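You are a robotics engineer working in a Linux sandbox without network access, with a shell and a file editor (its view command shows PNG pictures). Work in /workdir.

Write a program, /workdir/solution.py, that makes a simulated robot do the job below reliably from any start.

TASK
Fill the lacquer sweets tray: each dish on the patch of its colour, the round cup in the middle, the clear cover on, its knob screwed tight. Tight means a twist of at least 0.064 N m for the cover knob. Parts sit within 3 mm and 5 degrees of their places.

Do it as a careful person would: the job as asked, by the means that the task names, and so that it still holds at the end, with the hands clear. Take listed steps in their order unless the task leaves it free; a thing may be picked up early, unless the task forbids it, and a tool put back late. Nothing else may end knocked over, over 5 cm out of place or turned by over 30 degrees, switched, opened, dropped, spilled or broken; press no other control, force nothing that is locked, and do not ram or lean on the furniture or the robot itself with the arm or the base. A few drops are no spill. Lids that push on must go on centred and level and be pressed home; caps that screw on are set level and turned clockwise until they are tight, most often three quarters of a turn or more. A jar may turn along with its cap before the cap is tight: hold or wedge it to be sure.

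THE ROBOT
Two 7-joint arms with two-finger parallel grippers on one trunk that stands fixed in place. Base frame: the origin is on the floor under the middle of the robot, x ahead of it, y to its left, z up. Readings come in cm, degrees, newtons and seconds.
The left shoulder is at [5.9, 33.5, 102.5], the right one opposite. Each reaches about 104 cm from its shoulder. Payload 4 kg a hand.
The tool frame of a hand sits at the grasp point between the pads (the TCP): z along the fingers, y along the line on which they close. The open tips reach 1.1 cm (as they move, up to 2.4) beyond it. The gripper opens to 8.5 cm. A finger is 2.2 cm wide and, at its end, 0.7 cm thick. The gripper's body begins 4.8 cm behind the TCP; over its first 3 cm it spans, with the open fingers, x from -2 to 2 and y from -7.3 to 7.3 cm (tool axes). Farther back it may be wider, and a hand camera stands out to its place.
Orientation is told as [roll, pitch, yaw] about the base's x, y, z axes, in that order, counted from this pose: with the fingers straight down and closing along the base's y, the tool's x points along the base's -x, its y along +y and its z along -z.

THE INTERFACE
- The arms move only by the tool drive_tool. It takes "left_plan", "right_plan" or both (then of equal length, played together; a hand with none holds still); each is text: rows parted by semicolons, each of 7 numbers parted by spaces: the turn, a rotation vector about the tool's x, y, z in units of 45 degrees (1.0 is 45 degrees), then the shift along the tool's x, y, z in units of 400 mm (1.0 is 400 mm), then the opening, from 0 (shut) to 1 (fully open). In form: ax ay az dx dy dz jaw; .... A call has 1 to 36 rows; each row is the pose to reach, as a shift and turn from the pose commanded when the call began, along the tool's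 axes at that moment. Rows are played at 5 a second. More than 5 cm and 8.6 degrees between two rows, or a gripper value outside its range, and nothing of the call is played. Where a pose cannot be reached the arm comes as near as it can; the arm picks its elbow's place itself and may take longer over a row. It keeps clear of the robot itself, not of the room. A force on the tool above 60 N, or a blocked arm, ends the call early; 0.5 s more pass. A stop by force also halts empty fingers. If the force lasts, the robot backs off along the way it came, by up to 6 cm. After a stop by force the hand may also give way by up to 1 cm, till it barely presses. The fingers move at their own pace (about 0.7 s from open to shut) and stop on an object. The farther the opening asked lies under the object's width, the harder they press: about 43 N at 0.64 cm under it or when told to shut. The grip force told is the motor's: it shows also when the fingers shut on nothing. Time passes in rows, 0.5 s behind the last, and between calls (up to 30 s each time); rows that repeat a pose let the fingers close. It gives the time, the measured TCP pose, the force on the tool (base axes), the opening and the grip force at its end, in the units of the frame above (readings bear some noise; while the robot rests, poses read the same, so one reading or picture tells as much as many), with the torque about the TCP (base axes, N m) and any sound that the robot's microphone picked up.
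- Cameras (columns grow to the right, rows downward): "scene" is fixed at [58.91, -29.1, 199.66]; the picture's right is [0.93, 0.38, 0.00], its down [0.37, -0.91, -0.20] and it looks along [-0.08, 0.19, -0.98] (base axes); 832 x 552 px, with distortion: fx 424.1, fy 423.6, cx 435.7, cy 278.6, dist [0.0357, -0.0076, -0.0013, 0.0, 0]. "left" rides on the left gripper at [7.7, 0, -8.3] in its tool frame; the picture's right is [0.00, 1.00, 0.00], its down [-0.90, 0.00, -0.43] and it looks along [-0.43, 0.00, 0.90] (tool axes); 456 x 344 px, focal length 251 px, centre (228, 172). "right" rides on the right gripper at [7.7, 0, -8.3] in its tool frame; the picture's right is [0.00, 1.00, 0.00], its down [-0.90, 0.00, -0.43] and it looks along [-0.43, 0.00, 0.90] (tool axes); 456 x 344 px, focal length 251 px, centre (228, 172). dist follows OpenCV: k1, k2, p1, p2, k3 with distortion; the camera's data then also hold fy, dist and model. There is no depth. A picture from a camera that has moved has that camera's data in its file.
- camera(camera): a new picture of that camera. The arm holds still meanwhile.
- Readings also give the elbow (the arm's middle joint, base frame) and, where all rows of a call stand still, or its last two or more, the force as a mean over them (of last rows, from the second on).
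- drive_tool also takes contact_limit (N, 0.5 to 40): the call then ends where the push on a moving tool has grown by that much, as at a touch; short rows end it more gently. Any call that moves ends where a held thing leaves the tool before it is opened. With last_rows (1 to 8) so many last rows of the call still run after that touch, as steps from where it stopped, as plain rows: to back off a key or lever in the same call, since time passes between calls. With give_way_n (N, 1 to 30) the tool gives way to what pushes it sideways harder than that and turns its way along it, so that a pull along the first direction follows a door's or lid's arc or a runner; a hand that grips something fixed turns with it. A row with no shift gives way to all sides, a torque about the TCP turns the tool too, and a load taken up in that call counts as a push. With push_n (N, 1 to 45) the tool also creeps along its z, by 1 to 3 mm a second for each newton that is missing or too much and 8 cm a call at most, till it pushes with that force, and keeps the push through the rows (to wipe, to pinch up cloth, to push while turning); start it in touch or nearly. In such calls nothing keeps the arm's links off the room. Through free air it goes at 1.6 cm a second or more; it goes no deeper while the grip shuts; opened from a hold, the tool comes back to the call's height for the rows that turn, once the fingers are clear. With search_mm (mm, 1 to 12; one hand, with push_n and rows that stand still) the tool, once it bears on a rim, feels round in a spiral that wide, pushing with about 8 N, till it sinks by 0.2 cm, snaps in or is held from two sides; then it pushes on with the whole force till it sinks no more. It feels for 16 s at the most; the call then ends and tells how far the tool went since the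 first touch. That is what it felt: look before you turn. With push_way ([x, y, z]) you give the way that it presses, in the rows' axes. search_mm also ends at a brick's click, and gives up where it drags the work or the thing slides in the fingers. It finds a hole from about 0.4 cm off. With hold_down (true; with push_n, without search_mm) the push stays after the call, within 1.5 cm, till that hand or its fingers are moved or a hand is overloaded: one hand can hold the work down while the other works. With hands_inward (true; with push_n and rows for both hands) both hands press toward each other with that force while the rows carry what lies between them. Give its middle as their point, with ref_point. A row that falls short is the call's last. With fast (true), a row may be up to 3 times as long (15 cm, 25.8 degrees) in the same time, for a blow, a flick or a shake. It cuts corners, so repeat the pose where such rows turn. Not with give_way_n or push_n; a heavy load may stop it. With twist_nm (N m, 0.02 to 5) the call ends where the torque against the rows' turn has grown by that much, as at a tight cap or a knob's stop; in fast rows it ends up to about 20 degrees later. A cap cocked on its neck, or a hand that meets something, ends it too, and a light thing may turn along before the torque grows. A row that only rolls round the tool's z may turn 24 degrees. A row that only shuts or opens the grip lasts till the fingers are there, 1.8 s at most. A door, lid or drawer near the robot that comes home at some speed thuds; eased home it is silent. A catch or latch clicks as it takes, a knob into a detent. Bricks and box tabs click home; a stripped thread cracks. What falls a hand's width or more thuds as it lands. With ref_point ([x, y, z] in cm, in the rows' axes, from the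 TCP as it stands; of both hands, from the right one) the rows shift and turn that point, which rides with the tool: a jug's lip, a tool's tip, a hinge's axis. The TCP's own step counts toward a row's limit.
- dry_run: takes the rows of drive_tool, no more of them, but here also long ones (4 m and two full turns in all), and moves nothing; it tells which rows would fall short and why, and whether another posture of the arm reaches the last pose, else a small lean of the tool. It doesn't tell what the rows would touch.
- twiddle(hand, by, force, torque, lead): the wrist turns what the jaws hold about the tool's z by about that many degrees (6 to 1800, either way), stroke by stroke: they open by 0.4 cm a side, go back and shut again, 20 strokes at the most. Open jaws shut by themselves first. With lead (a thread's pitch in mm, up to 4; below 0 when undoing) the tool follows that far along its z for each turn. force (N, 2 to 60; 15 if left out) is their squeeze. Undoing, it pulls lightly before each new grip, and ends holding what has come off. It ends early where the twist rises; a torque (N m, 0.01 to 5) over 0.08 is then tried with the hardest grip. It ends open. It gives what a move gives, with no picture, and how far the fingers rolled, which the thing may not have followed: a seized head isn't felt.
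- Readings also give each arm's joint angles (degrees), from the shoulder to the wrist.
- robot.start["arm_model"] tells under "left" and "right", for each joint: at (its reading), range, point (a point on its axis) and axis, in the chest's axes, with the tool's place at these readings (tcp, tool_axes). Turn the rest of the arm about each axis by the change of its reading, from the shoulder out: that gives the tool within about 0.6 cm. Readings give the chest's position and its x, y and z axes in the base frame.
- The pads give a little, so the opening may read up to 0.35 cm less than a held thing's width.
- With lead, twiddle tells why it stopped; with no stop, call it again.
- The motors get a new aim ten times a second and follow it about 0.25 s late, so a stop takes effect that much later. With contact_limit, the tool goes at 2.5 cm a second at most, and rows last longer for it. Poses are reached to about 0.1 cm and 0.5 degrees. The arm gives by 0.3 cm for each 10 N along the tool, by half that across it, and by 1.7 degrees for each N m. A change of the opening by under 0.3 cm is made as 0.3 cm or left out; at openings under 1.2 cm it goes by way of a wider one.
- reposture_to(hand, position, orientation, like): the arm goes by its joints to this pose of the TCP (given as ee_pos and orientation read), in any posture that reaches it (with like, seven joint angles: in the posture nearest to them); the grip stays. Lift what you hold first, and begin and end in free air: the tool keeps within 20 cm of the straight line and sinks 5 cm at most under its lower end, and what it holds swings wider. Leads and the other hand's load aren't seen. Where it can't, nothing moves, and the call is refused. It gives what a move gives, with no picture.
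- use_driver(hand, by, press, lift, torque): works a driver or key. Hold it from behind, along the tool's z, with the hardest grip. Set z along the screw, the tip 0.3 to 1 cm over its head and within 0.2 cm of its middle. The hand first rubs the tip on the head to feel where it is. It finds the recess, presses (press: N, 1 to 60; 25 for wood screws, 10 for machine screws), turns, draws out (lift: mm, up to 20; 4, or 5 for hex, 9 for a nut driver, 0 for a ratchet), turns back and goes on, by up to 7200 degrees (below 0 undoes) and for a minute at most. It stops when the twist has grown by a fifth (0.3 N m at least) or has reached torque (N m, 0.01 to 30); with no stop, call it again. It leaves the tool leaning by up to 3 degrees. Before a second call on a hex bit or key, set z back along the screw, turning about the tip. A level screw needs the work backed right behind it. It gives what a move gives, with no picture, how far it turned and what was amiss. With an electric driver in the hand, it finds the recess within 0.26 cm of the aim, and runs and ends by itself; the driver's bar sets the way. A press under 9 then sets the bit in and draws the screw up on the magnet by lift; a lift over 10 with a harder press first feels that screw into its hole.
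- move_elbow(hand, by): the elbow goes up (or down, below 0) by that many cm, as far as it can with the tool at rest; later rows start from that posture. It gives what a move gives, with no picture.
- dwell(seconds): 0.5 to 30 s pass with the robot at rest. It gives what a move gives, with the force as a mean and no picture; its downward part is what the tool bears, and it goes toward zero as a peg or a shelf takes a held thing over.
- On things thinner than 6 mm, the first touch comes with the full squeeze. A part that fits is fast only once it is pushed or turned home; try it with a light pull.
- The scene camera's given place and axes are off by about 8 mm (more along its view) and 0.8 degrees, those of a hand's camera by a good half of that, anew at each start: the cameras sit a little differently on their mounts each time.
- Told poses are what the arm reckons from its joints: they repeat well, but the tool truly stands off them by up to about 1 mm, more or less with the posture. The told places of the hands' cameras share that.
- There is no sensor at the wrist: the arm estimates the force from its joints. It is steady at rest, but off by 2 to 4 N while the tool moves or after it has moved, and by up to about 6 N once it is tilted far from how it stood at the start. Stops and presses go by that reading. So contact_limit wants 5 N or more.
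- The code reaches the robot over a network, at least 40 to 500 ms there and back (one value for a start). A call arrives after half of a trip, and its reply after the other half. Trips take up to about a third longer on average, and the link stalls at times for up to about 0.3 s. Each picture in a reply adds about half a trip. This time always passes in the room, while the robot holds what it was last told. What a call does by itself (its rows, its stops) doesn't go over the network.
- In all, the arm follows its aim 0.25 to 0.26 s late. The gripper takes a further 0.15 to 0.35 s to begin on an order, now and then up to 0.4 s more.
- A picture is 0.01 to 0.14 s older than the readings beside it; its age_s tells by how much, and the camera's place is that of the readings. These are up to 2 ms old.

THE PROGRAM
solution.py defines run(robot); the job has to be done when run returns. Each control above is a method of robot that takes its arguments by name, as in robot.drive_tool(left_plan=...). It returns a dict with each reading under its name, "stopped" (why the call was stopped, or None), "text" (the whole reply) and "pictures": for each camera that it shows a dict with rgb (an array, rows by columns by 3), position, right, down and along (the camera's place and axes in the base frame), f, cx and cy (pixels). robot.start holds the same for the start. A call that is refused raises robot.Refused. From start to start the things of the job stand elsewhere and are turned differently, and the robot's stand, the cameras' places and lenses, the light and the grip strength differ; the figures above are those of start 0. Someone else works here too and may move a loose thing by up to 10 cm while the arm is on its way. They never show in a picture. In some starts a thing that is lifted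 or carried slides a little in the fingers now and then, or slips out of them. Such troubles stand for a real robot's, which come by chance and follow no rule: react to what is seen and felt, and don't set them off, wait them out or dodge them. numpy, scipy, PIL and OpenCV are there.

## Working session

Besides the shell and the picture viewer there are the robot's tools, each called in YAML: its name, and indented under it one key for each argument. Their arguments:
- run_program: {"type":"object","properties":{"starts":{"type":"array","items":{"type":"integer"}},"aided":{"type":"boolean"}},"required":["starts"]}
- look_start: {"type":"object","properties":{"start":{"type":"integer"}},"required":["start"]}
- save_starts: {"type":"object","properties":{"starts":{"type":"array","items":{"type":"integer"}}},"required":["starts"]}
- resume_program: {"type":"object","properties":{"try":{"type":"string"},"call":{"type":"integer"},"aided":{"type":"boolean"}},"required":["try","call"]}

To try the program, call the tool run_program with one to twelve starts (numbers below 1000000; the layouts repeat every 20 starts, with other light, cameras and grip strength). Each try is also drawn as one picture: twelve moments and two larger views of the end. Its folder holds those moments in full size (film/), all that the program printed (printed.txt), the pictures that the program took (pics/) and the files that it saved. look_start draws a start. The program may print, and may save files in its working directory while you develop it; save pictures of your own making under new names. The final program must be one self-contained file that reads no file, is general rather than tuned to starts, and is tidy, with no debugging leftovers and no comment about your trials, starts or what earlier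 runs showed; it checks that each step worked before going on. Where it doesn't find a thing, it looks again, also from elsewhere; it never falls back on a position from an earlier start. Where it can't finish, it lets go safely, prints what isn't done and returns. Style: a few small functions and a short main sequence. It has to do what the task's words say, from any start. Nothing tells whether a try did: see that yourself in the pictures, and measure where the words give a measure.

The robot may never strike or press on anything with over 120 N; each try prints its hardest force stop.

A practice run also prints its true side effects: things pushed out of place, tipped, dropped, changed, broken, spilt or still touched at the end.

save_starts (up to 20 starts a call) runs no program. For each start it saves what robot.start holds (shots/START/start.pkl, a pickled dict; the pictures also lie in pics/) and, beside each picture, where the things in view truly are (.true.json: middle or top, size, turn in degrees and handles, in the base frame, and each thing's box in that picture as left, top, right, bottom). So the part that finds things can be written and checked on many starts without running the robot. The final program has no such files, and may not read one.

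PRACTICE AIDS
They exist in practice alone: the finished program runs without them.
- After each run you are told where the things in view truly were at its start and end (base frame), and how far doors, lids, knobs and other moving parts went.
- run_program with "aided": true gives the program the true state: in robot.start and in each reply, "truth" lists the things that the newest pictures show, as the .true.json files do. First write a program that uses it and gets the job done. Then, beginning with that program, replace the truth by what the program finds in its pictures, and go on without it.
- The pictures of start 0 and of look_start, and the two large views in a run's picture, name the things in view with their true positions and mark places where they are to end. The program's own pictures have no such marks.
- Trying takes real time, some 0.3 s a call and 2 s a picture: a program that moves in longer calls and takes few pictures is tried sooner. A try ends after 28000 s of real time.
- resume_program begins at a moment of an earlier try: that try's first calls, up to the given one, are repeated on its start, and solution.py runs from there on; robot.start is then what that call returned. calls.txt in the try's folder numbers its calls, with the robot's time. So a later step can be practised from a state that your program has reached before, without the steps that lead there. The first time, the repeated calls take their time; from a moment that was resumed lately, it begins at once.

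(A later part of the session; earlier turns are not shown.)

View /workdir/runs/002_start1/pics/000_scene.png

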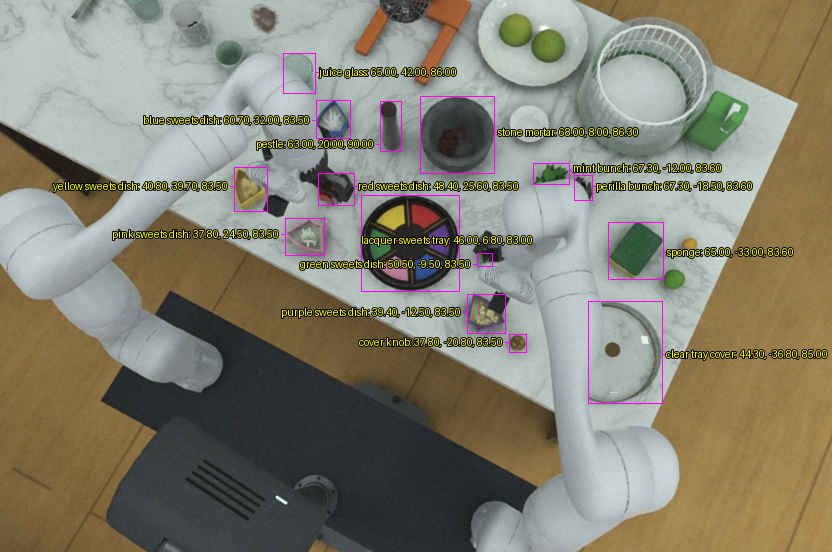

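```bash
cd /workdir; python3 -c "
import json,pickle
for s in range(20):
    T={}
    for c in ('scene','left','right'):
        d=json.load(open(f'shots/{s}/pics/000_{c}.true.json'))
        for t in d['things']: T[t['name']]=t
    st=pickle.load(open(f'shots/{s}/start.pkl','rb'))
    print('---',s, st['left_ee_pos'], st['right_ee_pos'], st['pictures']['scene']['position'], st['pictures']['scene']['f'], st['pictures']['scene']['rgb'].shape,st['pictures']['left']['f'], st['pictures']['left']['rgb'].shape, st['chest position'])
    for t in T.values():
        if 'size' in t and ('sweets' in t['name'] or 'cover' in t['name']):
            print('  ',t['name'],t['centre'],t['size'],t['yaw'],t['tilt'] or '', {k:v for k,v in t.items() if k not in ('name','centre','size','yaw','tilt','foot_top_z','box')} or '')
        else: print('       other',t['name'],t.get('centre',t.get('top')),t.get('size'))
" | head -330
```

```text
--- 0 [42.3, 18.02, 110.77] [41.61, -19.54, 112.79] [ 58.91 -29.1  199.66] 424.1 (552, 832, 3) 251.1 (344, 456, 3) [0.01, -0.01, 102.48]
   lacquer sweets tray [61.5, 3.2, 83.0] [19.4, 19.4, 2.0] -88.0  
   red sweets dish [67.2, 20.3, 83.5] [8.1, 5.8, 3.0] -109.0  
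   yellow sweets dish [55.3, 46.1, 83.5] [8.1, 5.8, 3.0] 177.0  
   green sweets dish [67.9, -12.9, 83.5] [8.1, 5.8, 3.0] -97.0  
   pink sweets dish [55.6, 20.3, 83.5] [8.1, 5.8, 3.0] 97.0  
   blue sweets dish [68.3, 33.2, 83.5] [8.1, 5.8, 3.0] -60.0  
   purple sweets dish [49.2, -13.5, 83.5] [8.1, 5.8, 3.0] 92.0  
   round sweets cup [60.6, -25.5, 84.2] [5.8, 5.8, 4.4] 24.0  
   clear tray cover [56.8, -44.5, 85.0] [18.9, 18.9, 6.0] -140.0  
   cover knob [56.3, -16.1, 83.5] [3.0, 3.0, 3.1] -126.0  
       other pestle [78.0, 15.0, 90.0] [4.2, 4.2, 16.0]
--- 1 [40.82, 21.16, 110.02] [43.72, -14.27, 107.58] [ 10.7  -14.17 225.93] 757.7 (552, 832, 3) 251.1 (344, 456, 3) [0.0, -0.0, 102.48]
   lacquer sweets tray [46.0, 6.8, 83.0] [19.4, 19.4, 2.0] -88.0  
   red sweets dish [48.4, 25.6, 83.5] [8.1, 5.8, 3.0] -85.0  
   yellow sweets dish [40.8, 39.7, 83.5] [8.1, 5.8, 3.0] 34.0  
   green sweets dish [50.5, -9.5, 83.5] [8.1, 5.8, 3.0] -73.0  
   pink sweets dish [37.8, 24.5, 83.5] [8.1, 5.8, 3.0] 91.0  
   blue sweets dish [60.7, 32.0, 83.5] [8.1, 5.8, 3.0] 0.0  
   purple sweets dish [39.4, -12.5, 83.5] [8.1, 5.8, 3.0] -105.0  
   round sweets cup [51.6, -20.2, 84.2] [5.8, 5.8, 4.4] 159.0  
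   clear tray cover [44.3, -36.8, 85.0] [18.9, 18.9, 6.0] 10.0  
   cover knob [37.8, -20.8, 83.5] [3.0, 3.0, 3.1] -152.0  
       other pestle [63.0, 20.0, 90.0] [4.2, 4.2, 16.0]
       other mint bunch [67.3, -12.0, 83.6] [5.0, 13.5, 3.2]
       other perilla bunch [67.3, -18.5, 83.6] [5.0, 13.5, 3.2]
       other sponge [65.0, -33.0, 83.6] None
       other stone mortar [68.0, 8.0, 86.3] [14.4, 13.7, 8.6]
       other juice glass [65.0, 42.0, 86.0] [6.6, 6.3, 8.0]
--- 2 [44.76, 10.64, 108.66] [39.93, -22.82, 115.4] [ 79.27   2.73 225.72] 757.7 (552, 832, 3) 251.1 (344, 456, 3) [0.01, 0.01, 102.48]
   lacquer sweets tray [50.5, -3.9, 83.0] [19.4, 19.4, 2.0] -85.0  
   red sweets dish [58.5, 18.5, 83.5] [8.1, 5.8, 3.0] 174.0  
   yellow sweets dish [42.5, 30.7, 83.5] [8.1, 5.8, 3.0] -63.0  
   green sweets dish [55.1, -20.8, 83.5] [8.1, 5.8, 3.0] -91.0  
   pink sweets dish [47.5, 17.9, 83.5] [8.1, 5.8, 3.0] -22.0  
   blue sweets dish [56.6, 33.3, 83.5] [8.1, 5.8, 3.0] 120.0  
   purple sweets dish [40.5, -22.6, 83.5] [8.1, 5.8, 3.0] -137.0  
   round sweets cup [56.7, -30.6, 84.2] [5.8, 5.8, 4.4] -90.0  
   clear tray cover [46.5, -46.7, 85.0] [18.9, 18.9, 6.0] -74.0  
   cover knob [48.4, -23.1, 83.5] [3.0, 3.0, 3.1] -1.0  
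       other pestle [68.0, 10.0, 90.0] [4.2, 4.2, 16.0]
       other stone mortar [73.0, -2.0, 86.3] [14.4, 13.7, 8.6]
       other juice glass [70.0, 32.0, 86.0] [6.6, 6.3, 8.0]
       other tea cup [68.0, 40.0, 84.1] [5.8, 5.5, 4.3]
--- 3 [41.94, 18.72, 108.15] [44.38, -12.05, 113.52] [ 57.98 -24.79 195.54] 432.6 (552, 832, 3) 251.1 (344, 456, 3) [-0.0, -0.01, 102.49]
   lacquer sweets tray [48.4, 3.2, 83.0] [19.4, 19.4, 2.0] -88.0  
   red sweets dish [51.2, 20.0, 83.5] [8.1, 5.8, 3.0] -106.0  
   yellow sweets dish [49.4, 41.3, 83.5] [8.1, 5.8, 3.0] 156.0  
   green sweets dish [52.9, -16.6, 83.5] [8.1, 5.8, 3.0] -20.0  
   pink sweets dish [38.2, 19.6, 83.5] [8.1, 5.8, 3.0] 60.0  
   blue sweets dish [53.7, 30.6, 83.5] [8.1, 5.8, 3.0] -25.0  
   purple sweets dish [42.1, -12.6, 83.5] [8.1, 5.8, 3.0] -87.0  
   round sweets cup [33.4, -24.3, 84.2] [5.8, 5.8, 4.4] 37.0  
   clear tray cover [46.0, -42.1, 85.0] [18.9, 18.9, 6.0] 19.0  
   cover knob [46.6, -25.8, 83.5] [3.0, 3.0, 3.1] -171.0  
       other pestle [63.0, 15.0, 90.0] [4.2, 4.2, 16.0]
       other juice glass [65.0, 37.0, 86.0] [6.6, 6.3, 8.0]
       other stone mortar [68.0, 3.0, 86.3] [14.4, 13.7, 8.6]
       other mint bunch [67.2, -17.0, 83.6] [5.0, 13.5, 3.2]
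       other perilla bunch [67.2, -23.5, 83.6] [5.0, 13.5, 3.2]
       other tea cup [63.0, 45.0, 84.1] [5.8, 5.5, 4.3]
--- 4 [38.74, 24.64, 110.8] [44.61, -11.09, 108.51] [ 77.76 -21.26 191.91] 512.5 (552, 832, 3) 251.1 (344, 456, 3) [-0.0, -0.01, 102.49]
   lacquer sweets tray [60.7, 12.6, 83.0] [19.4, 19.4, 2.0] -89.0  
   red sweets dish [68.0, 28.5, 83.5] [8.1, 5.8, 3.0] -2.0  
   yellow sweets dish [54.4, 44.2, 83.5] [8.1, 5.8, 3.0] 65.0  
   green sweets dish [69.2, -3.5, 83.5] [8.1, 5.8, 3.0] 180.0  
   pink sweets dish [55.5, 29.5, 83.5] [8.1, 5.8, 3.0] 33.0  
   blue sweets dish [68.8, 41.5, 83.5] [8.1, 5.8, 3.0] 131.0  
   purple sweets dish [54.0, -5.1, 83.5] [8.1, 5.8, 3.0] -111.0  
   round sweets cup [66.9, -12.0, 84.2] [5.8, 5.8, 4.4] 136.0  
   clear tray cover [57.6, -35.0, 85.0] [18.9, 18.9, 6.0] 131.0  
   cover knob [58.2, -14.7, 83.5] [3.0, 3.0, 3.1] -75.0  
       other pestle [78.0, 25.0, 90.0] [4.2, 4.2, 16.0]
--- 5 [42.38, 17.89, 112.34] [41.43, -20.02, 110.79] [ 72.7    0.75 195.01] 674.9 (552, 832, 3) 251.1 (344, 456, 3) [0.01, 0.0, 102.48]
   lacquer sweets tray [57.9, 1.5, 83.0] [19.4, 19.4, 2.0] -88.0  
   red sweets dish [62.3, 19.5, 83.5] [8.1, 5.8, 3.0] 46.0  
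   yellow sweets dish [53.4, 38.5, 83.5] [8.1, 5.8, 3.0] 50.0  
   green sweets dish [69.6, -18.5, 83.5] [8.1, 5.8, 3.0] -94.0  
   pink sweets dish [49.9, 18.3, 83.5] [8.1, 5.8, 3.0] -5.0  
   blue sweets dish [72.0, 29.8, 83.5] [8.1, 5.8, 3.0] 90.0  
   purple sweets dish [58.7, -16.4, 83.5] [8.1, 5.8, 3.0] 159.0  
   round sweets cup [60.4, -25.7, 84.2] [5.8, 5.8, 4.4] -73.0  
   clear tray cover [55.5, -42.8, 85.0] [18.9, 18.9, 6.0] -159.0  
   cover knob [52.9, -25.4, 83.5] [3.0, 3.0, 3.1] 178.0  
       other pestle [78.0, 15.0, 90.0] [4.2, 4.2, 16.0]
--- 6 [46.5, 28.2, 106.86] [37.13, -6.14, 114.88] [ 76.04  -5.68 193.62] 576.0 (552, 832, 3) 251.1 (344, 456, 3) [-0.0, 0.01, 102.48]
   lacquer sweets tray [62.9, 13.1, 83.0] [19.4, 19.4, 2.0] 88.0  
   red sweets dish [66.6, 32.5, 83.5] [8.1, 5.8, 3.0] -22.0  
   yellow sweets dish [51.7, 41.1, 83.5] [8.1, 5.8, 3.0] -50.0  
   green sweets dish [68.6, -3.2, 83.5] [8.1, 5.8, 3.0] 5.0  
   pink sweets dish [52.5, 30.4, 83.5] [8.1, 5.8, 3.0] 168.0  
   blue sweets dish [63.6, 45.4, 83.5] [8.1, 5.8, 3.0] 71.0  
   purple sweets dish [51.7, -4.9, 83.5] [8.1, 5.8, 3.0] 45.0  
   round sweets cup [65.5, -15.5, 84.2] [5.8, 5.8, 4.4] -90.0  
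   clear tray cover [58.4, -32.3, 85.0] [18.9, 18.9, 6.0] -23.0  
   cover knob [60.5, -8.8, 83.5] [3.0, 3.0, 3.1] 68.0  
       other pestle [78.0, 25.0, 90.0] [4.2, 4.2, 16.0]
       other juice glass [80.0, 47.0, 86.0] [6.6, 6.3, 8.0]
       other stone mortar [83.0, 13.0, 86.3] [14.4, 13.7, 8.6]
--- 7 [42.53, 17.5, 114.13] [41.12, -20.54, 113.77] [ 84.59  -0.77 191.29] 711.8 (552, 832, 3) 251.1 (344, 456, 3) [0.01, 0.03, 102.49]
   lacquer sweets tray [55.9, 4.1, 83.0] [19.4, 19.4, 2.0] -1.0  
   red sweets dish [61.7, 25.7, 83.5] [8.1, 5.8, 3.0] -75.0  
   yellow sweets dish [51.4, 36.0, 83.5] [8.1, 5.8, 3.0] -79.0  
   green sweets dish [68.5, -12.2, 83.5] [8.1, 5.8, 3.0] 94.0  
   pink sweets dish [51.0, 22.2, 83.5] [8.1, 5.8, 3.0] -42.0  
   blue sweets dish [62.5, 39.0, 83.5] [8.1, 5.8, 3.0] -152.0  
   purple sweets dish [54.3, -14.2, 83.5] [8.1, 5.8, 3.0] 137.0  
   round sweets cup [65.6, -21.9, 84.2] [5.8, 5.8, 4.4] -177.0  
   clear tray cover [61.2, -40.8, 85.0] [18.9, 18.9, 6.0] -85.0  
   cover knob [57.3, -25.8, 83.5] [3.0, 3.0, 3.1] -164.0  
       other pestle [78.0, 15.0, 90.0] [4.2, 4.2, 16.0]
--- 8 [42.04, 18.62, 107.09] [43.89, -13.79, 112.75] [ 75.26 -10.92 229.03] 757.7 (552, 832, 3) 251.1 (344, 456, 3) [0.01, 0.01, 102.49]
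   lacquer sweets tray [44.0, 2.2, 83.0] [19.4, 19.4, 2.0] -86.0  
   red sweets dish [53.9, 21.2, 83.5] [8.1, 5.8, 3.0] 135.0  
   yellow sweets dish [38.0, 43.0, 83.5] [8.1, 5.8, 3.0] 108.0  
   green sweets dish [54.1, -14.8, 83.5] [8.1, 5.8, 3.0] -18.0  
   pink sweets dish [37.6, 19.5, 83.5] [8.1, 5.8, 3.0] 49.0  
   blue sweets dish [52.4, 38.2, 83.5] [8.1, 5.8, 3.0] 140.0  
   purple sweets dish [41.2, -17.4, 83.5] [8.1, 5.8, 3.0] 21.0  
   round sweets cup [52.0, -25.6, 84.2] [5.8, 5.8, 4.4] 54.0  
   clear tray cover [45.9, -42.6, 85.0] [18.9, 18.9, 6.0] 82.0  
   cover knob [41.0, -25.2, 83.5] [3.0, 3.0, 3.1] -100.0  
       other pestle [63.0, 15.0, 90.0] [4.2, 4.2, 16.0]
       other juice glass [65.0, 37.0, 86.0] [6.6, 6.3, 8.0]
       other stone mortar [68.0, 3.0, 86.3] [14.4, 13.7, 8.6]
       other mint bunch [67.2, -17.0, 83.6] [5.0, 13.5, 3.2]
       other perilla bunch [67.2, -23.5, 83.6] [5.0, 13.5, 3.2]
       other tea cup [63.0, 45.0, 84.1] [5.8, 5.5, 4.3]
--- 9 [43.37, 15.34, 107.76] [37.46, -26.7, 112.4] [ -1.15 -11.99 192.39] 750.7 (552, 832, 3) 251.1 (344, 456, 3) [0.0, 0.01, 102.46]
   lacquer sweets tray [48.3, -2.3, 83.0] [19.4, 19.4, 2.0] -85.0  
   red sweets dish [53.6, 19.0, 83.5] [8.1, 5.8, 3.0] -104.0  
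   yellow sweets dish [35.7, 30.6, 83.5] [8.1, 5.8, 3.0] 123.0  
   green sweets dish [50.3, -19.6, 83.5] [8.1, 5.8, 3.0] -70.0  
   pink sweets dish [37.3, 18.0, 83.5] [8.1, 5.8, 3.0] -52.0  
   blue sweets dish [47.3, 31.4, 83.5] [8.1, 5.8, 3.0] -62.0  
   purple sweets dish [40.0, -28.1, 83.5] [8.1, 5.8, 3.0] -91.0  
   round sweets cup [50.7, -29.2, 84.2] [5.8, 5.8, 4.4] -5.0  
   clear tray cover [46.3, -47.9, 85.0] [18.9, 18.9, 6.0] 162.0  
   cover knob [32.8, -23.5, 83.5] [3.0, 3.0, 3.1] -150.0  
       other pestle [63.0, 10.0, 90.0] [4.2, 4.2, 16.0]
       other juice glass [65.0, 32.0, 86.0] [6.6, 6.3, 8.0]
       other stone mortar [68.0, -2.0, 86.3] [14.4, 13.7, 8.6]
       other tea cup [63.0, 40.0, 84.1] [5.8, 5.5, 4.3]
       other perilla bunch [67.2, -28.5, 83.6] [5.0, 13.5, 3.2]
       other mint bunch [67.2, -22.0, 83.6] [5.0, 13.5, 3.2]
--- 10 [37.24, 27.03, 115.79] [37.49, -2.56, 109.96] [ 71.72   0.88 190.82] 734.3 (552, 832, 3) 251.1 (344, 456, 3) [0.0, 0.01, 102.47]
   lacquer sweets tray [44.6, 13.6, 83.0] [19.4, 19.4, 2.0] -87.0  
   red sweets dish [52.5, 31.1, 83.5] [8.1, 5.8, 3.0] -4.0  
   yellow sweets dish [38.3, 49.0, 83.5] [8.1, 5.8, 3.0] 70.0  
   green sweets dish [54.4, -2.4, 83.5] [8.1, 5.8, 3.0] 177.0  
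   pink sweets dish [41.3, 31.7, 83.5] [8.1, 5.8, 3.0] 152.0  
   blue sweets dish [51.9, 46.5, 83.5] [8.1, 5.8, 3.0] 92.0  
   purple sweets dish [36.3, -2.4, 83.5] [8.1, 5.8, 3.0] 176.0  
   round sweets cup [48.2, -13.5, 84.2] [5.8, 5.8, 4.4] -106.0  
   clear tray cover [45.5, -31.5, 85.0] [18.9, 18.9, 6.0] -11.0  
   cover knob [35.1, -14.1, 83.5] [3.0, 3.0, 3.1] 145.0  
       other pestle [63.0, 25.0, 90.0] [4.2, 4.2, 16.0]
       other mint bunch [67.2, -7.0, 83.6] [5.0, 13.5, 3.2]
       other stone mortar [68.0, 13.0, 86.3] [14.4, 13.7, 8.6]
       other perilla bunch [67.2, -13.5, 83.6] [5.0, 13.5, 3.2]
--- 11 [44.87, 9.95, 107.1] [49.46, -22.46, 106.25] [ 66.6   10.46 230.32] 757.7 (552, 832, 3) 251.1 (344, 456, 3) [0.01, -0.0, 102.49]
   lacquer sweets tray [57.4, -1.5, 83.0] [19.4, 19.4, 2.0] -94.0  
   red sweets dish [58.3, 15.3, 83.5] [8.1, 5.8, 3.0] -100.0  
   yellow sweets dish [47.5, 30.9, 83.5] [8.1, 5.8, 3.0] -138.0  
   green sweets dish [58.4, -19.3, 83.5] [8.1, 5.8, 3.0] -18.0  
   pink sweets dish [46.0, 13.8, 83.5] [8.1, 5.8, 3.0] -10.0  
   blue sweets dish [68.7, 21.7, 83.5] [8.1, 5.8, 3.0] -54.0  
   purple sweets dish [45.9, -19.2, 83.5] [8.1, 5.8, 3.0] -98.0  
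   round sweets cup [63.2, -30.4, 84.2] [5.8, 5.8, 4.4] -91.0  
   clear tray cover [54.9, -49.0, 85.0] [18.9, 18.9, 6.0] -37.0  
   cover knob [55.0, -29.7, 83.5] [3.0, 3.0, 3.1] -147.0  
       other pestle [73.0, 10.0, 90.0] [4.2, 4.2, 16.0]
       other mint bunch [77.2, -22.0, 83.6] [5.0, 13.5, 3.2]
       other perilla bunch [77.2, -28.5, 83.6] [5.0, 13.5, 3.2]
       other sponge [75.0, -43.0, 83.6] None
       other stone mortar [78.0, -2.0, 86.3] [14.4, 13.7, 8.6]
       other juice glass [75.0, 32.0, 86.0] [6.6, 6.3, 8.0]
--- 12 [42.75, 16.9, 109.88] [43.68, -14.38, 114.31] [ 55.74  26.7  231.14] 757.7 (552, 832, 3) 251.1 (344, 456, 3) [0.01, 0.01, 102.48]
   lacquer sweets tray [45.8, 3.0, 83.0] [19.4, 19.4, 2.0] -89.0  
   red sweets dish [49.8, 21.8, 83.5] [8.1, 5.8, 3.0] 134.0  
   yellow sweets dish [48.7, 43.1, 83.5] [8.1, 5.8, 3.0] -21.0  
   green sweets dish [45.4, -16.0, 83.5] [8.1, 5.8, 3.0] -120.0  
   pink sweets dish [36.8, 21.1, 83.5] [8.1, 5.8, 3.0] 0.0  
   blue sweets dish [43.2, 32.5, 83.5] [8.1, 5.8, 3.0] 1.0  
   purple sweets dish [34.4, -14.6, 83.5] [8.1, 5.8, 3.0] -58.0  
   round sweets cup [50.5, -25.5, 84.2] [5.8, 5.8, 4.4] -90.0  
   clear tray cover [44.6, -42.3, 85.0] [18.9, 18.9, 6.0] 73.0  
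   cover knob [34.2, -23.9, 83.5] [3.0, 3.0, 3.1] 90.0  
       other pestle [63.0, 15.0, 90.0] [4.2, 4.2, 16.0]
       other stone mortar [68.0, 3.0, 86.3] [14.4, 13.7, 8.6]
       other juice glass [65.0, 37.0, 86.0] [6.6, 6.3, 8.0]
       other mint bunch [67.2, -17.0, 83.6] [5.0, 13.5, 3.2]
       other perilla bunch [67.2, -23.5, 83.6] [5.0, 13.5, 3.2]
       other citrus press ram [85.2, 23.0, 107.3] None
--- 13 [47.03, 27.2, 107.56] [35.96, -11.09, 115.86] [ 77.52   7.72 195.14] 668.7 (552, 832, 3) 251.1 (344, 456, 3) [-0.0, -0.01, 102.48]
   lacquer sweets tray [58.6, 3.1, 83.0] [19.4, 19.4, 2.0] -91.0  
   red sweets dish [68.3, 25.8, 83.5] [8.1, 5.8, 3.0] 102.0  
   yellow sweets dish [52.9, 45.4, 83.5] [8.1, 5.8, 3.0] -58.0  
   green sweets dish [64.5, -13.7, 83.5] [8.1, 5.8, 3.0] 23.0  
   pink sweets dish [57.4, 23.2, 83.5] [8.1, 5.8, 3.0] -65.0  
   blue sweets dish [68.3, 43.8, 83.5] [8.1, 5.8, 3.0] 22.0  
   purple sweets dish [52.4, -12.5, 83.5] [8.1, 5.8, 3.0] 166.0  
   round sweets cup [57.8, -25.9, 84.2] [5.8, 5.8, 4.4] 111.0  
   clear tray cover [57.7, -42.2, 85.0] [18.9, 18.9, 6.0] -90.0  
   cover knob [50.4, -22.8, 83.5] [3.0, 3.0, 3.1] 157.0  
       other pestle [78.0, 15.0, 90.0] [4.2, 4.2, 16.0]
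       other juice glass [80.0, 37.0, 86.0] [6.6, 6.3, 8.0]
       other tea cup [78.0, 45.0, 84.1] [5.8, 5.5, 4.3]
--- 14 [38.62, 24.94, 116.36] [43.51, -14.96, 107.31] [ -5.39  -6.61 192.83] 757.7 (552, 832, 3) 251.1 (344, 456, 3) [-0.0, 0.0, 102.49]
   lacquer sweets tray [45.0, 8.0, 83.0] [19.4, 19.4, 2.0] -90.0  
   red sweets dish [44.7, 29.3, 83.5] [8.1, 5.8, 3.0] -119.0  
   yellow sweets dish [34.6, 37.1, 83.5] [8.1, 5.8, 3.0] 74.0  
   green sweets dish [48.3, -8.6, 83.5] [8.1, 5.8, 3.0] -78.0  
   pink sweets dish [33.5, 24.0, 83.5] [8.1, 5.8, 3.0] -60.0  
   blue sweets dish [43.6, 46.5, 83.5] [8.1, 5.8, 3.0] -3.0  
   purple sweets dish [38.2, -8.6, 83.5] [8.1, 5.8, 3.0] -1.0  
   round sweets cup [44.7, -20.6, 84.2] [5.8, 5.8, 4.4] -92.0  
   clear tray cover [45.9, -37.4, 85.0] [18.9, 18.9, 6.0] 159.0  
   cover knob [38.0, -18.3, 83.5] [3.0, 3.0, 3.1] 113.0  
       other mint bunch [67.2, -12.0, 83.6] [5.0, 13.5, 3.2]
       other perilla bunch [67.2, -18.5, 83.6] [5.0, 13.5, 3.2]
       other sponge [65.0, -33.0, 83.6] None
       other pestle [63.0, 20.0, 90.0] [4.2, 4.2, 16.0]
       other stone mortar [68.0, 8.0, 86.3] [14.4, 13.7, 8.6]
       other lime [63.0, -42.0, 84.0] [4.0, 4.0, 4.1]
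--- 15 [41.03, 20.7, 114.31] [41.94, -18.95, 109.67] [ 55.45  31.64 229.12] 669.9 (552, 832, 3) 251.1 (344, 456, 3) [-0.01, 0.02, 102.49]
   lacquer sweets tray [59.2, 3.6, 83.0] [19.4, 19.4, 2.0] -91.0  
   red sweets dish [61.7, 20.0, 83.5] [8.1, 5.8, 3.0] -79.0  
   yellow sweets dish [61.5, 44.4, 83.5] [8.1, 5.8, 3.0] -11.0  
   green sweets dish [68.7, -13.5, 83.5] [8.1, 5.8, 3.0] -133.0  
   pink sweets dish [51.1, 20.4, 83.5] [8.1, 5.8, 3.0] -179.0  
   blue sweets dish [69.6, 30.9, 83.5] [8.1, 5.8, 3.0] -95.0  
   purple sweets dish [49.7, -22.9, 83.5] [8.1, 5.8, 3.0] -18.0  
   round sweets cup [57.9, -12.6, 84.2] [5.8, 5.8, 4.4] -132.0  
   clear tray cover [54.6, -41.1, 85.0] [18.9, 18.9, 6.0] -104.0  
   cover knob [58.3, -23.9, 83.5] [3.0, 3.0, 3.1] 9.0  
--- 16 [40.08, 22.55, 115.09] [48.8, -23.84, 105.95] [ 57.76   5.3  198.04] 660.0 (552, 832, 3) 251.1 (344, 456, 3) [-0.0, 0.0, 102.48]
   lacquer sweets tray [48.9, 2.1, 83.0] [19.4, 19.4, 2.0] -91.0  
   red sweets dish [57.8, 21.7, 83.5] [8.1, 5.8, 3.0] 23.0  
   yellow sweets dish [43.0, 32.8, 83.5] [8.1, 5.8, 3.0] -54.0  
   green sweets dish [49.9, -14.8, 83.5] [8.1, 5.8, 3.0] 91.0  
   pink sweets dish [43.4, 21.0, 83.5] [8.1, 5.8, 3.0] 96.0  
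   blue sweets dish [54.6, 43.5, 83.5] [8.1, 5.8, 3.0] -68.0  
   purple sweets dish [40.8, -15.3, 83.5] [8.1, 5.8, 3.0] 113.0  
   round sweets cup [59.2, -20.0, 84.2] [5.8, 5.8, 4.4] -124.0  
   clear tray cover [51.7, -38.7, 85.0] [18.9, 18.9, 6.0] -11.0  
   cover knob [48.7, -22.8, 83.5] [3.0, 3.0, 3.1] 176.0  
       other perilla bunch [72.2, -23.5, 83.6] [5.0, 13.5, 3.2]
       other sponge [70.0, -38.0, 83.6] None
       other mint bunch [72.2, -17.0, 83.6] [5.0, 13.5, 3.2]
       other lime [68.0, -47.0, 84.0] [4.0, 4.0, 4.1]
       other pestle [68.0, 15.0, 90.0] [4.2, 4.2, 16.0]
       other stone mortar [73.0, 3.0, 86.3] [14.4, 13.7, 8.6]
--- 17 [48.47, 24.5, 106.85] [37.07, -6.36, 115.4] [ 57.33 -31.11 189.37] 434.6 (552, 832, 3) 251.1 (344, 456, 3) [-0.01, -0.0, 102.49]
   lacquer sweets tray [41.6, 7.7, 83.0] [19.4, 19.4, 2.0] -80.0  
   red sweets dish [52.9, 28.6, 83.5] [8.1, 5.8, 3.0] -100.0  
   yellow sweets dish [37.9, 42.2, 83.5] [8.1, 5.8, 3.0] -6.0  
   green sweets dish [41.1, -17.2, 83.5] [8.1, 5.8, 3.0] -132.0  
   pink sweets dish [38.7, 27.8, 83.5] [8.1, 5.8, 3.0] 86.0  
   blue sweets dish [52.7, 38.1, 83.5] [8.1, 5.8, 3.0] -6.0  
   purple sweets dish [52.0, -9.9, 83.5] [8.1, 5.8, 3.0] 107.0  
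   round sweets cup [52.4, -20.5, 84.2] [5.8, 5.8, 4.4] -120.0  
   clear tray cover [45.8, -38.7, 85.0] [18.9, 18.9, 6.0] -91.0  
   cover knob [39.9, -7.8, 83.5] [3.0, 3.0, 3.1] 35.0  
       other pestle [63.0, 20.0, 90.0] [4.2, 4.2, 16.0]
       other juice glass [65.0, 42.0, 86.0] [6.6, 6.3, 8.0]
       other stone mortar [68.0, 8.0, 86.3] [14.4, 13.7, 8.6]
       other citrus press ram [85.2, 28.0, 107.3] None
       other tea cup [63.0, 57.0, 84.1] [5.8, 5.5, 4.3]
--- 18 [42.51, 17.52, 112.64] [41.73, -19.3, 111.66] [ 77.65  20.57 195.3 ] 626.2 (552, 832, 3) 251.1 (344, 456, 3) [-0.01, -0.01, 102.5]
   lacquer sweets tray [60.7, 1.5, 83.0] [19.4, 19.4, 2.0] -85.0  
   red sweets dish [64.8, 22.7, 83.5] [8.1, 5.8, 3.0] 51.0  
   yellow sweets dish [51.5, 38.4, 83.5] [8.1, 5.8, 3.0] 119.0  
   green sweets dish [67.4, -15.0, 83.5] [8.1, 5.8, 3.0] -153.0  
   pink sweets dish [53.2, 25.5, 83.5] [8.1, 5.8, 3.0] -179.0  
   blue sweets dish [64.7, 45.9, 83.5] [8.1, 5.8, 3.0] -166.0  
   purple sweets dish [55.2, -15.9, 83.5] [8.1, 5.8, 3.0] 176.0  
   round sweets cup [54.3, -24.2, 84.2] [5.8, 5.8, 4.4] 10.0  
   clear tray cover [59.7, -42.6, 85.0] [18.9, 18.9, 6.0] 74.0  
   cover knob [48.0, -15.6, 83.5] [3.0, 3.0, 3.1] 11.0  
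       other pestle [78.0, 15.0, 90.0] [4.2, 4.2, 16.0]
--- 19 [42.87, 33.33, 111.18] [44.82, -9.88, 112.82] [ 67.1  -14.65 195.23] 482.4 (552, 832, 3) 251.1 (344, 456, 3) [-0.01, -0.0, 102.48]
   lacquer sweets tray [52.5, 13.5, 83.0] [19.4, 19.4, 2.0] -87.0  
   red sweets dish [62.6, 30.8, 83.5] [8.1, 5.8, 3.0] 9.0  
   yellow sweets dish [49.3, 40.1, 83.5] [8.1, 5.8, 3.0] 62.0  
   green sweets dish [58.0, -4.3, 83.5] [8.1, 5.8, 3.0] -99.0  
   pink sweets dish [48.7, 30.0, 83.5] [8.1, 5.8, 3.0] 6.0  
   blue sweets dish [59.2, 54.2, 83.5] [8.1, 5.8, 3.0] 161.0  
   purple sweets dish [47.9, -5.7, 83.5] [8.1, 5.8, 3.0] 87.0  
   round sweets cup [58.8, -14.1, 84.2] [5.8, 5.8, 4.4] -80.0  
   clear tray cover [55.3, -31.6, 85.0] [18.9, 18.9, 6.0] 11.0  
   cover knob [44.5, -15.2, 83.5] [3.0, 3.0, 3.1] -10.0  
       other pestle [73.0, 25.0, 90.0] [4.2, 4.2, 16.0]
       other juice glass [75.0, 47.0, 86.0] [6.6, 6.3, 8.0]
       other mint bunch [77.2, -7.0, 83.6] [5.0, 13.5, 3.2]
       other perilla bunch [77.2, -13.5, 83.6] [5.0, 13.5, 3.2]
```

```bash
cd /workdir; mkdir -p v; python3 -c "
import pickle,cv2,numpy as np
for g in range(5):
    ims=[]
    for s in range(4*g,4*g+4):
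        st=pickle.load(open(f'shots/{s}/start.pkl','rb'))
        im=st['pictures']['scene']['rgb'][:,:,::-1].copy()
        cv2.putText(im,str(s),(10,30),0,1,(0,255,255),2)
        ims.append(im)
    cv2.imwrite(f'v/scenes{g}.png',np.vstack([np.hstack(ims[:2]),np.hstack(ims[2:])]))
st=pickle.load(open(f'shots/1/start.pkl','rb'))
ims=[cv2.resize(st['pictures'][c]['rgb'][:,:,::-1],None,fx=2,fy=2,interpolation=cv2.INTER_CUBIC) for c in ('right','left')]
st=pickle.load(open(f'shots/9/start.pkl','rb'))
ims2=[cv2.resize(st['pictures'][c]['rgb'][:,:,::-1],None,fx=2,fy=2,interpolation=cv2.INTER_CUBIC) for c in ('right','left')]
cv2.imwrite('v/h.png',np.vstack([np.hstack(ims),np.hstack(ims2)]))
"
```

```text
(no output)
```

View /workdir/v/scenes1.png

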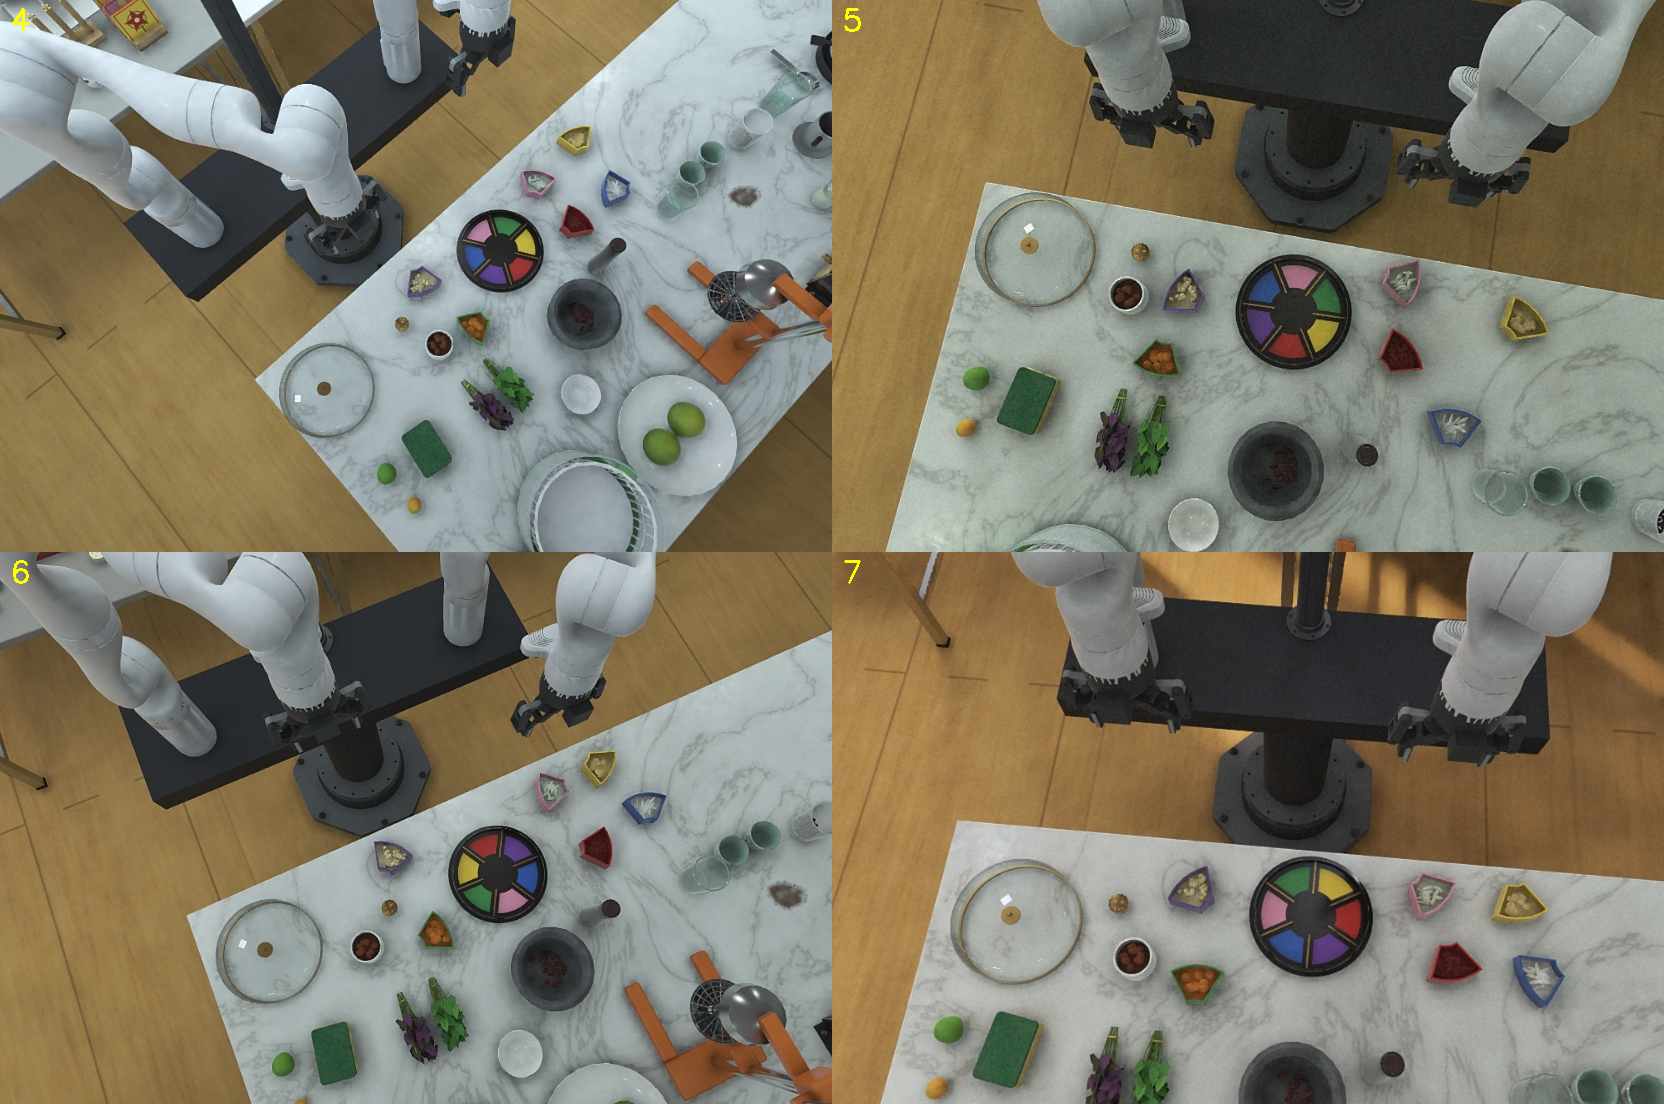

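View /workdir/v/h.png

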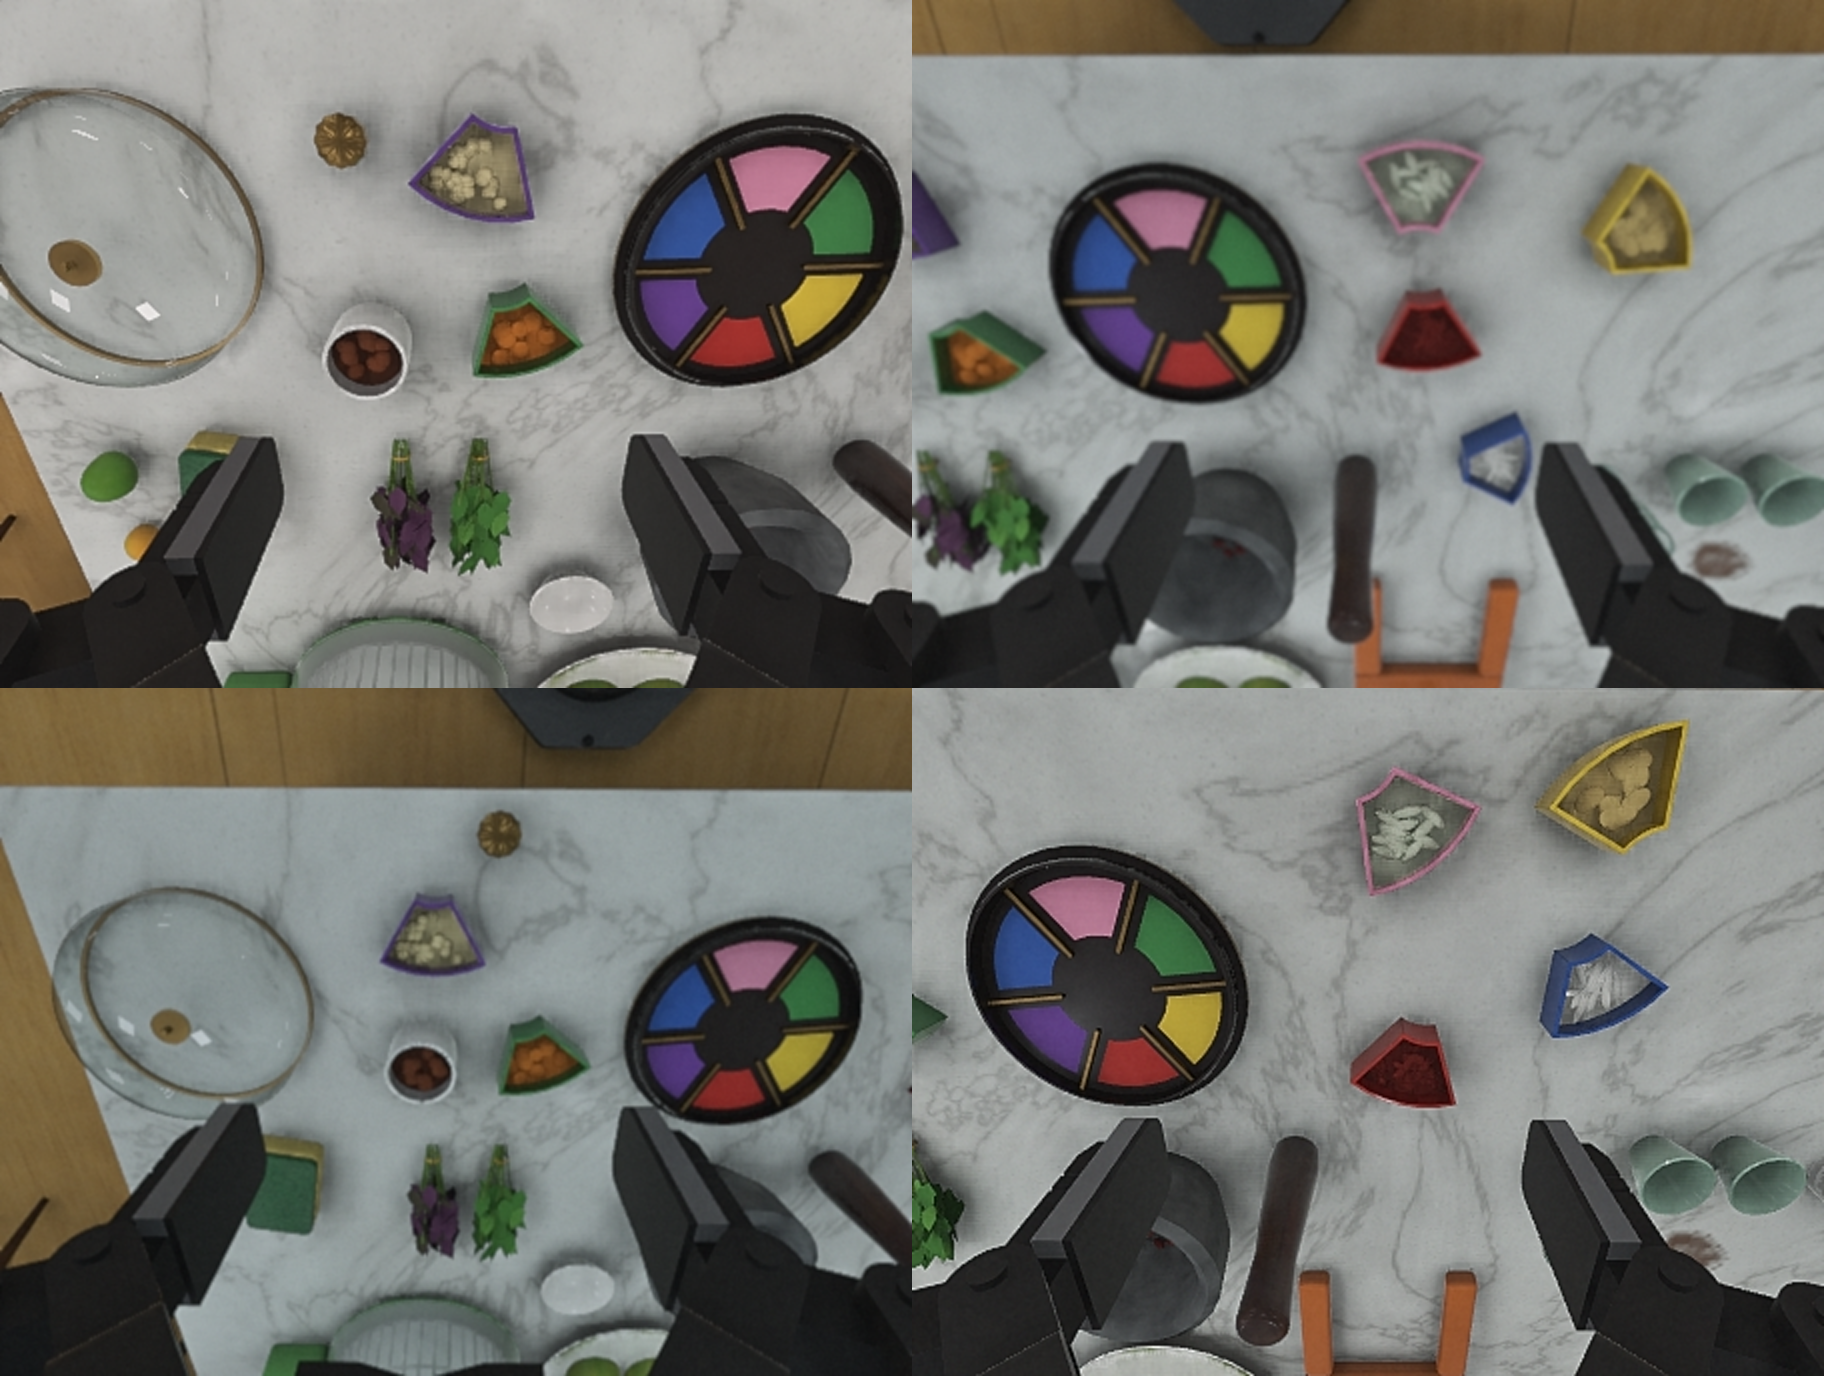

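```bash
cd /workdir; cat > lib0.py <<'EOF'
import pickle, numpy as np
from scipy.spatial.transform import Rotation as Rot
R0 = np.diag([-1., 1, -1])
def rot(rpy): return Rot.from_euler('xyz', rpy, degrees=True).as_matrix() @ R0
class Arm:
    def __init__(s, robot, side):
        s.robot, s.side, s.r, s.jaw = robot, side, robot.start, 1.0
        s.log = []
    def pose(s): return np.array(s.r[s.side+'_ee_pos']), rot(s.r[s.side+'_orientation'])
    def rows(s, p, rpy, jaw=None, step=3.0, ang=8.0, hold=0):
        p0, Ra = s.pose(); jaw = s.jaw if jaw is None else jaw
        rv = Rot.from_matrix(Ra.T @ rot(rpy)).as_rotvec(degrees=True); d = Ra.T @ (np.array(p)-p0)
        n = int(max(1, np.ceil(np.linalg.norm(d)/step), np.ceil(np.linalg.norm(rv)/ang)))
        ks = list(np.arange(1, n+1)/n) + [1]*hold
        return ';'.join(' '.join('%.5f' % v for v in [*(rv*k/45), *(d*k/40), jaw]) for k in ks)
    def go(s, p, rpy, jaw=None, step=3.0, ang=8.0, hold=0, **kw):
        rows = s.rows(p, rpy, jaw, step, ang, hold)
        if jaw is not None: s.jaw = jaw
        s.r = s.robot.drive_tool(**{s.side+'_plan': rows}, **kw)
        print(s.side, 'go', np.round(p,2), rpy, '->', s.r[s.side+'_ee_pos'], s.r[s.side+'_orientation'], s.r[s.side+'_joint angles'], 'F', s.r[s.side+'_ft_force'], 'w', s.r[s.side+'_width'], s.r['stopped'], list(s.r.get('pictures',{})), 't', s.r['t'])
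        return s.r
    def look(s, tag=''):
        r = s.robot.camera(camera=s.side)
        s.log.append((tag, r))
        return r
EOF
cat > ex1.py <<'EOF'
def run(robot):
    T = {t['name']: t for t in robot.start['truth']} if isinstance(robot.start['truth'], list) else robot.start['truth']
    L, R = Arm(robot, 'left'), Arm(robot, 'right')
    L.go([38, 38, 112], [0,0,0]); print(L.r['text'])
    def view(name, yaw, h, off, pitch=0):
        c = np.array(T[name]['centre']); a = np.radians(yaw)
        p = np.array([c[0]+off*np.cos(a), c[1]+off*np.sin(a), h])
        R.go(p, [0, pitch, yaw], hold=1); return R.look(name)
    r = view('lacquer sweets tray', 0, 104, 0); print(r['text'], r.keys())
    view('lacquer sweets tray', 0, 92, 0)
    view('lacquer sweets tray', -60, 92, 0)
    view('lacquer sweets tray', -90, 100, 3)
    view('lacquer sweets tray', 0, 100, 3)
    view('purple sweets dish', 0, 92, 3)
    view('purple sweets dish', 0, 88, 2)
    view('purple sweets dish', -90, 88, 2)
    view('purple sweets dish', -90, 88, -5)
    view('cover knob', -90, 89, 0)
    view('cover knob', 0, 88, 0)
    view('cover knob', 0, 88, -6, -30)
    view('round sweets cup', 0, 91, 0)
    view('round sweets cup', -90, 90, -4)
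    view('clear tray cover', -90, 100, 0)
    view('clear tray cover', 0, 100, 0)
    view('clear tray cover', 0, 92, 0)
    view('clear tray cover', 0, 91, -3, -40)
    view('clear tray cover', 0, 92, -14, -40)
    view('clear tray cover', 0, 105, -5)
    pickle.dump(R.log, open('log.pkl','wb'))
EOF
cat lib0.py ex1.py > solution.py
```

```text
(no output)
```

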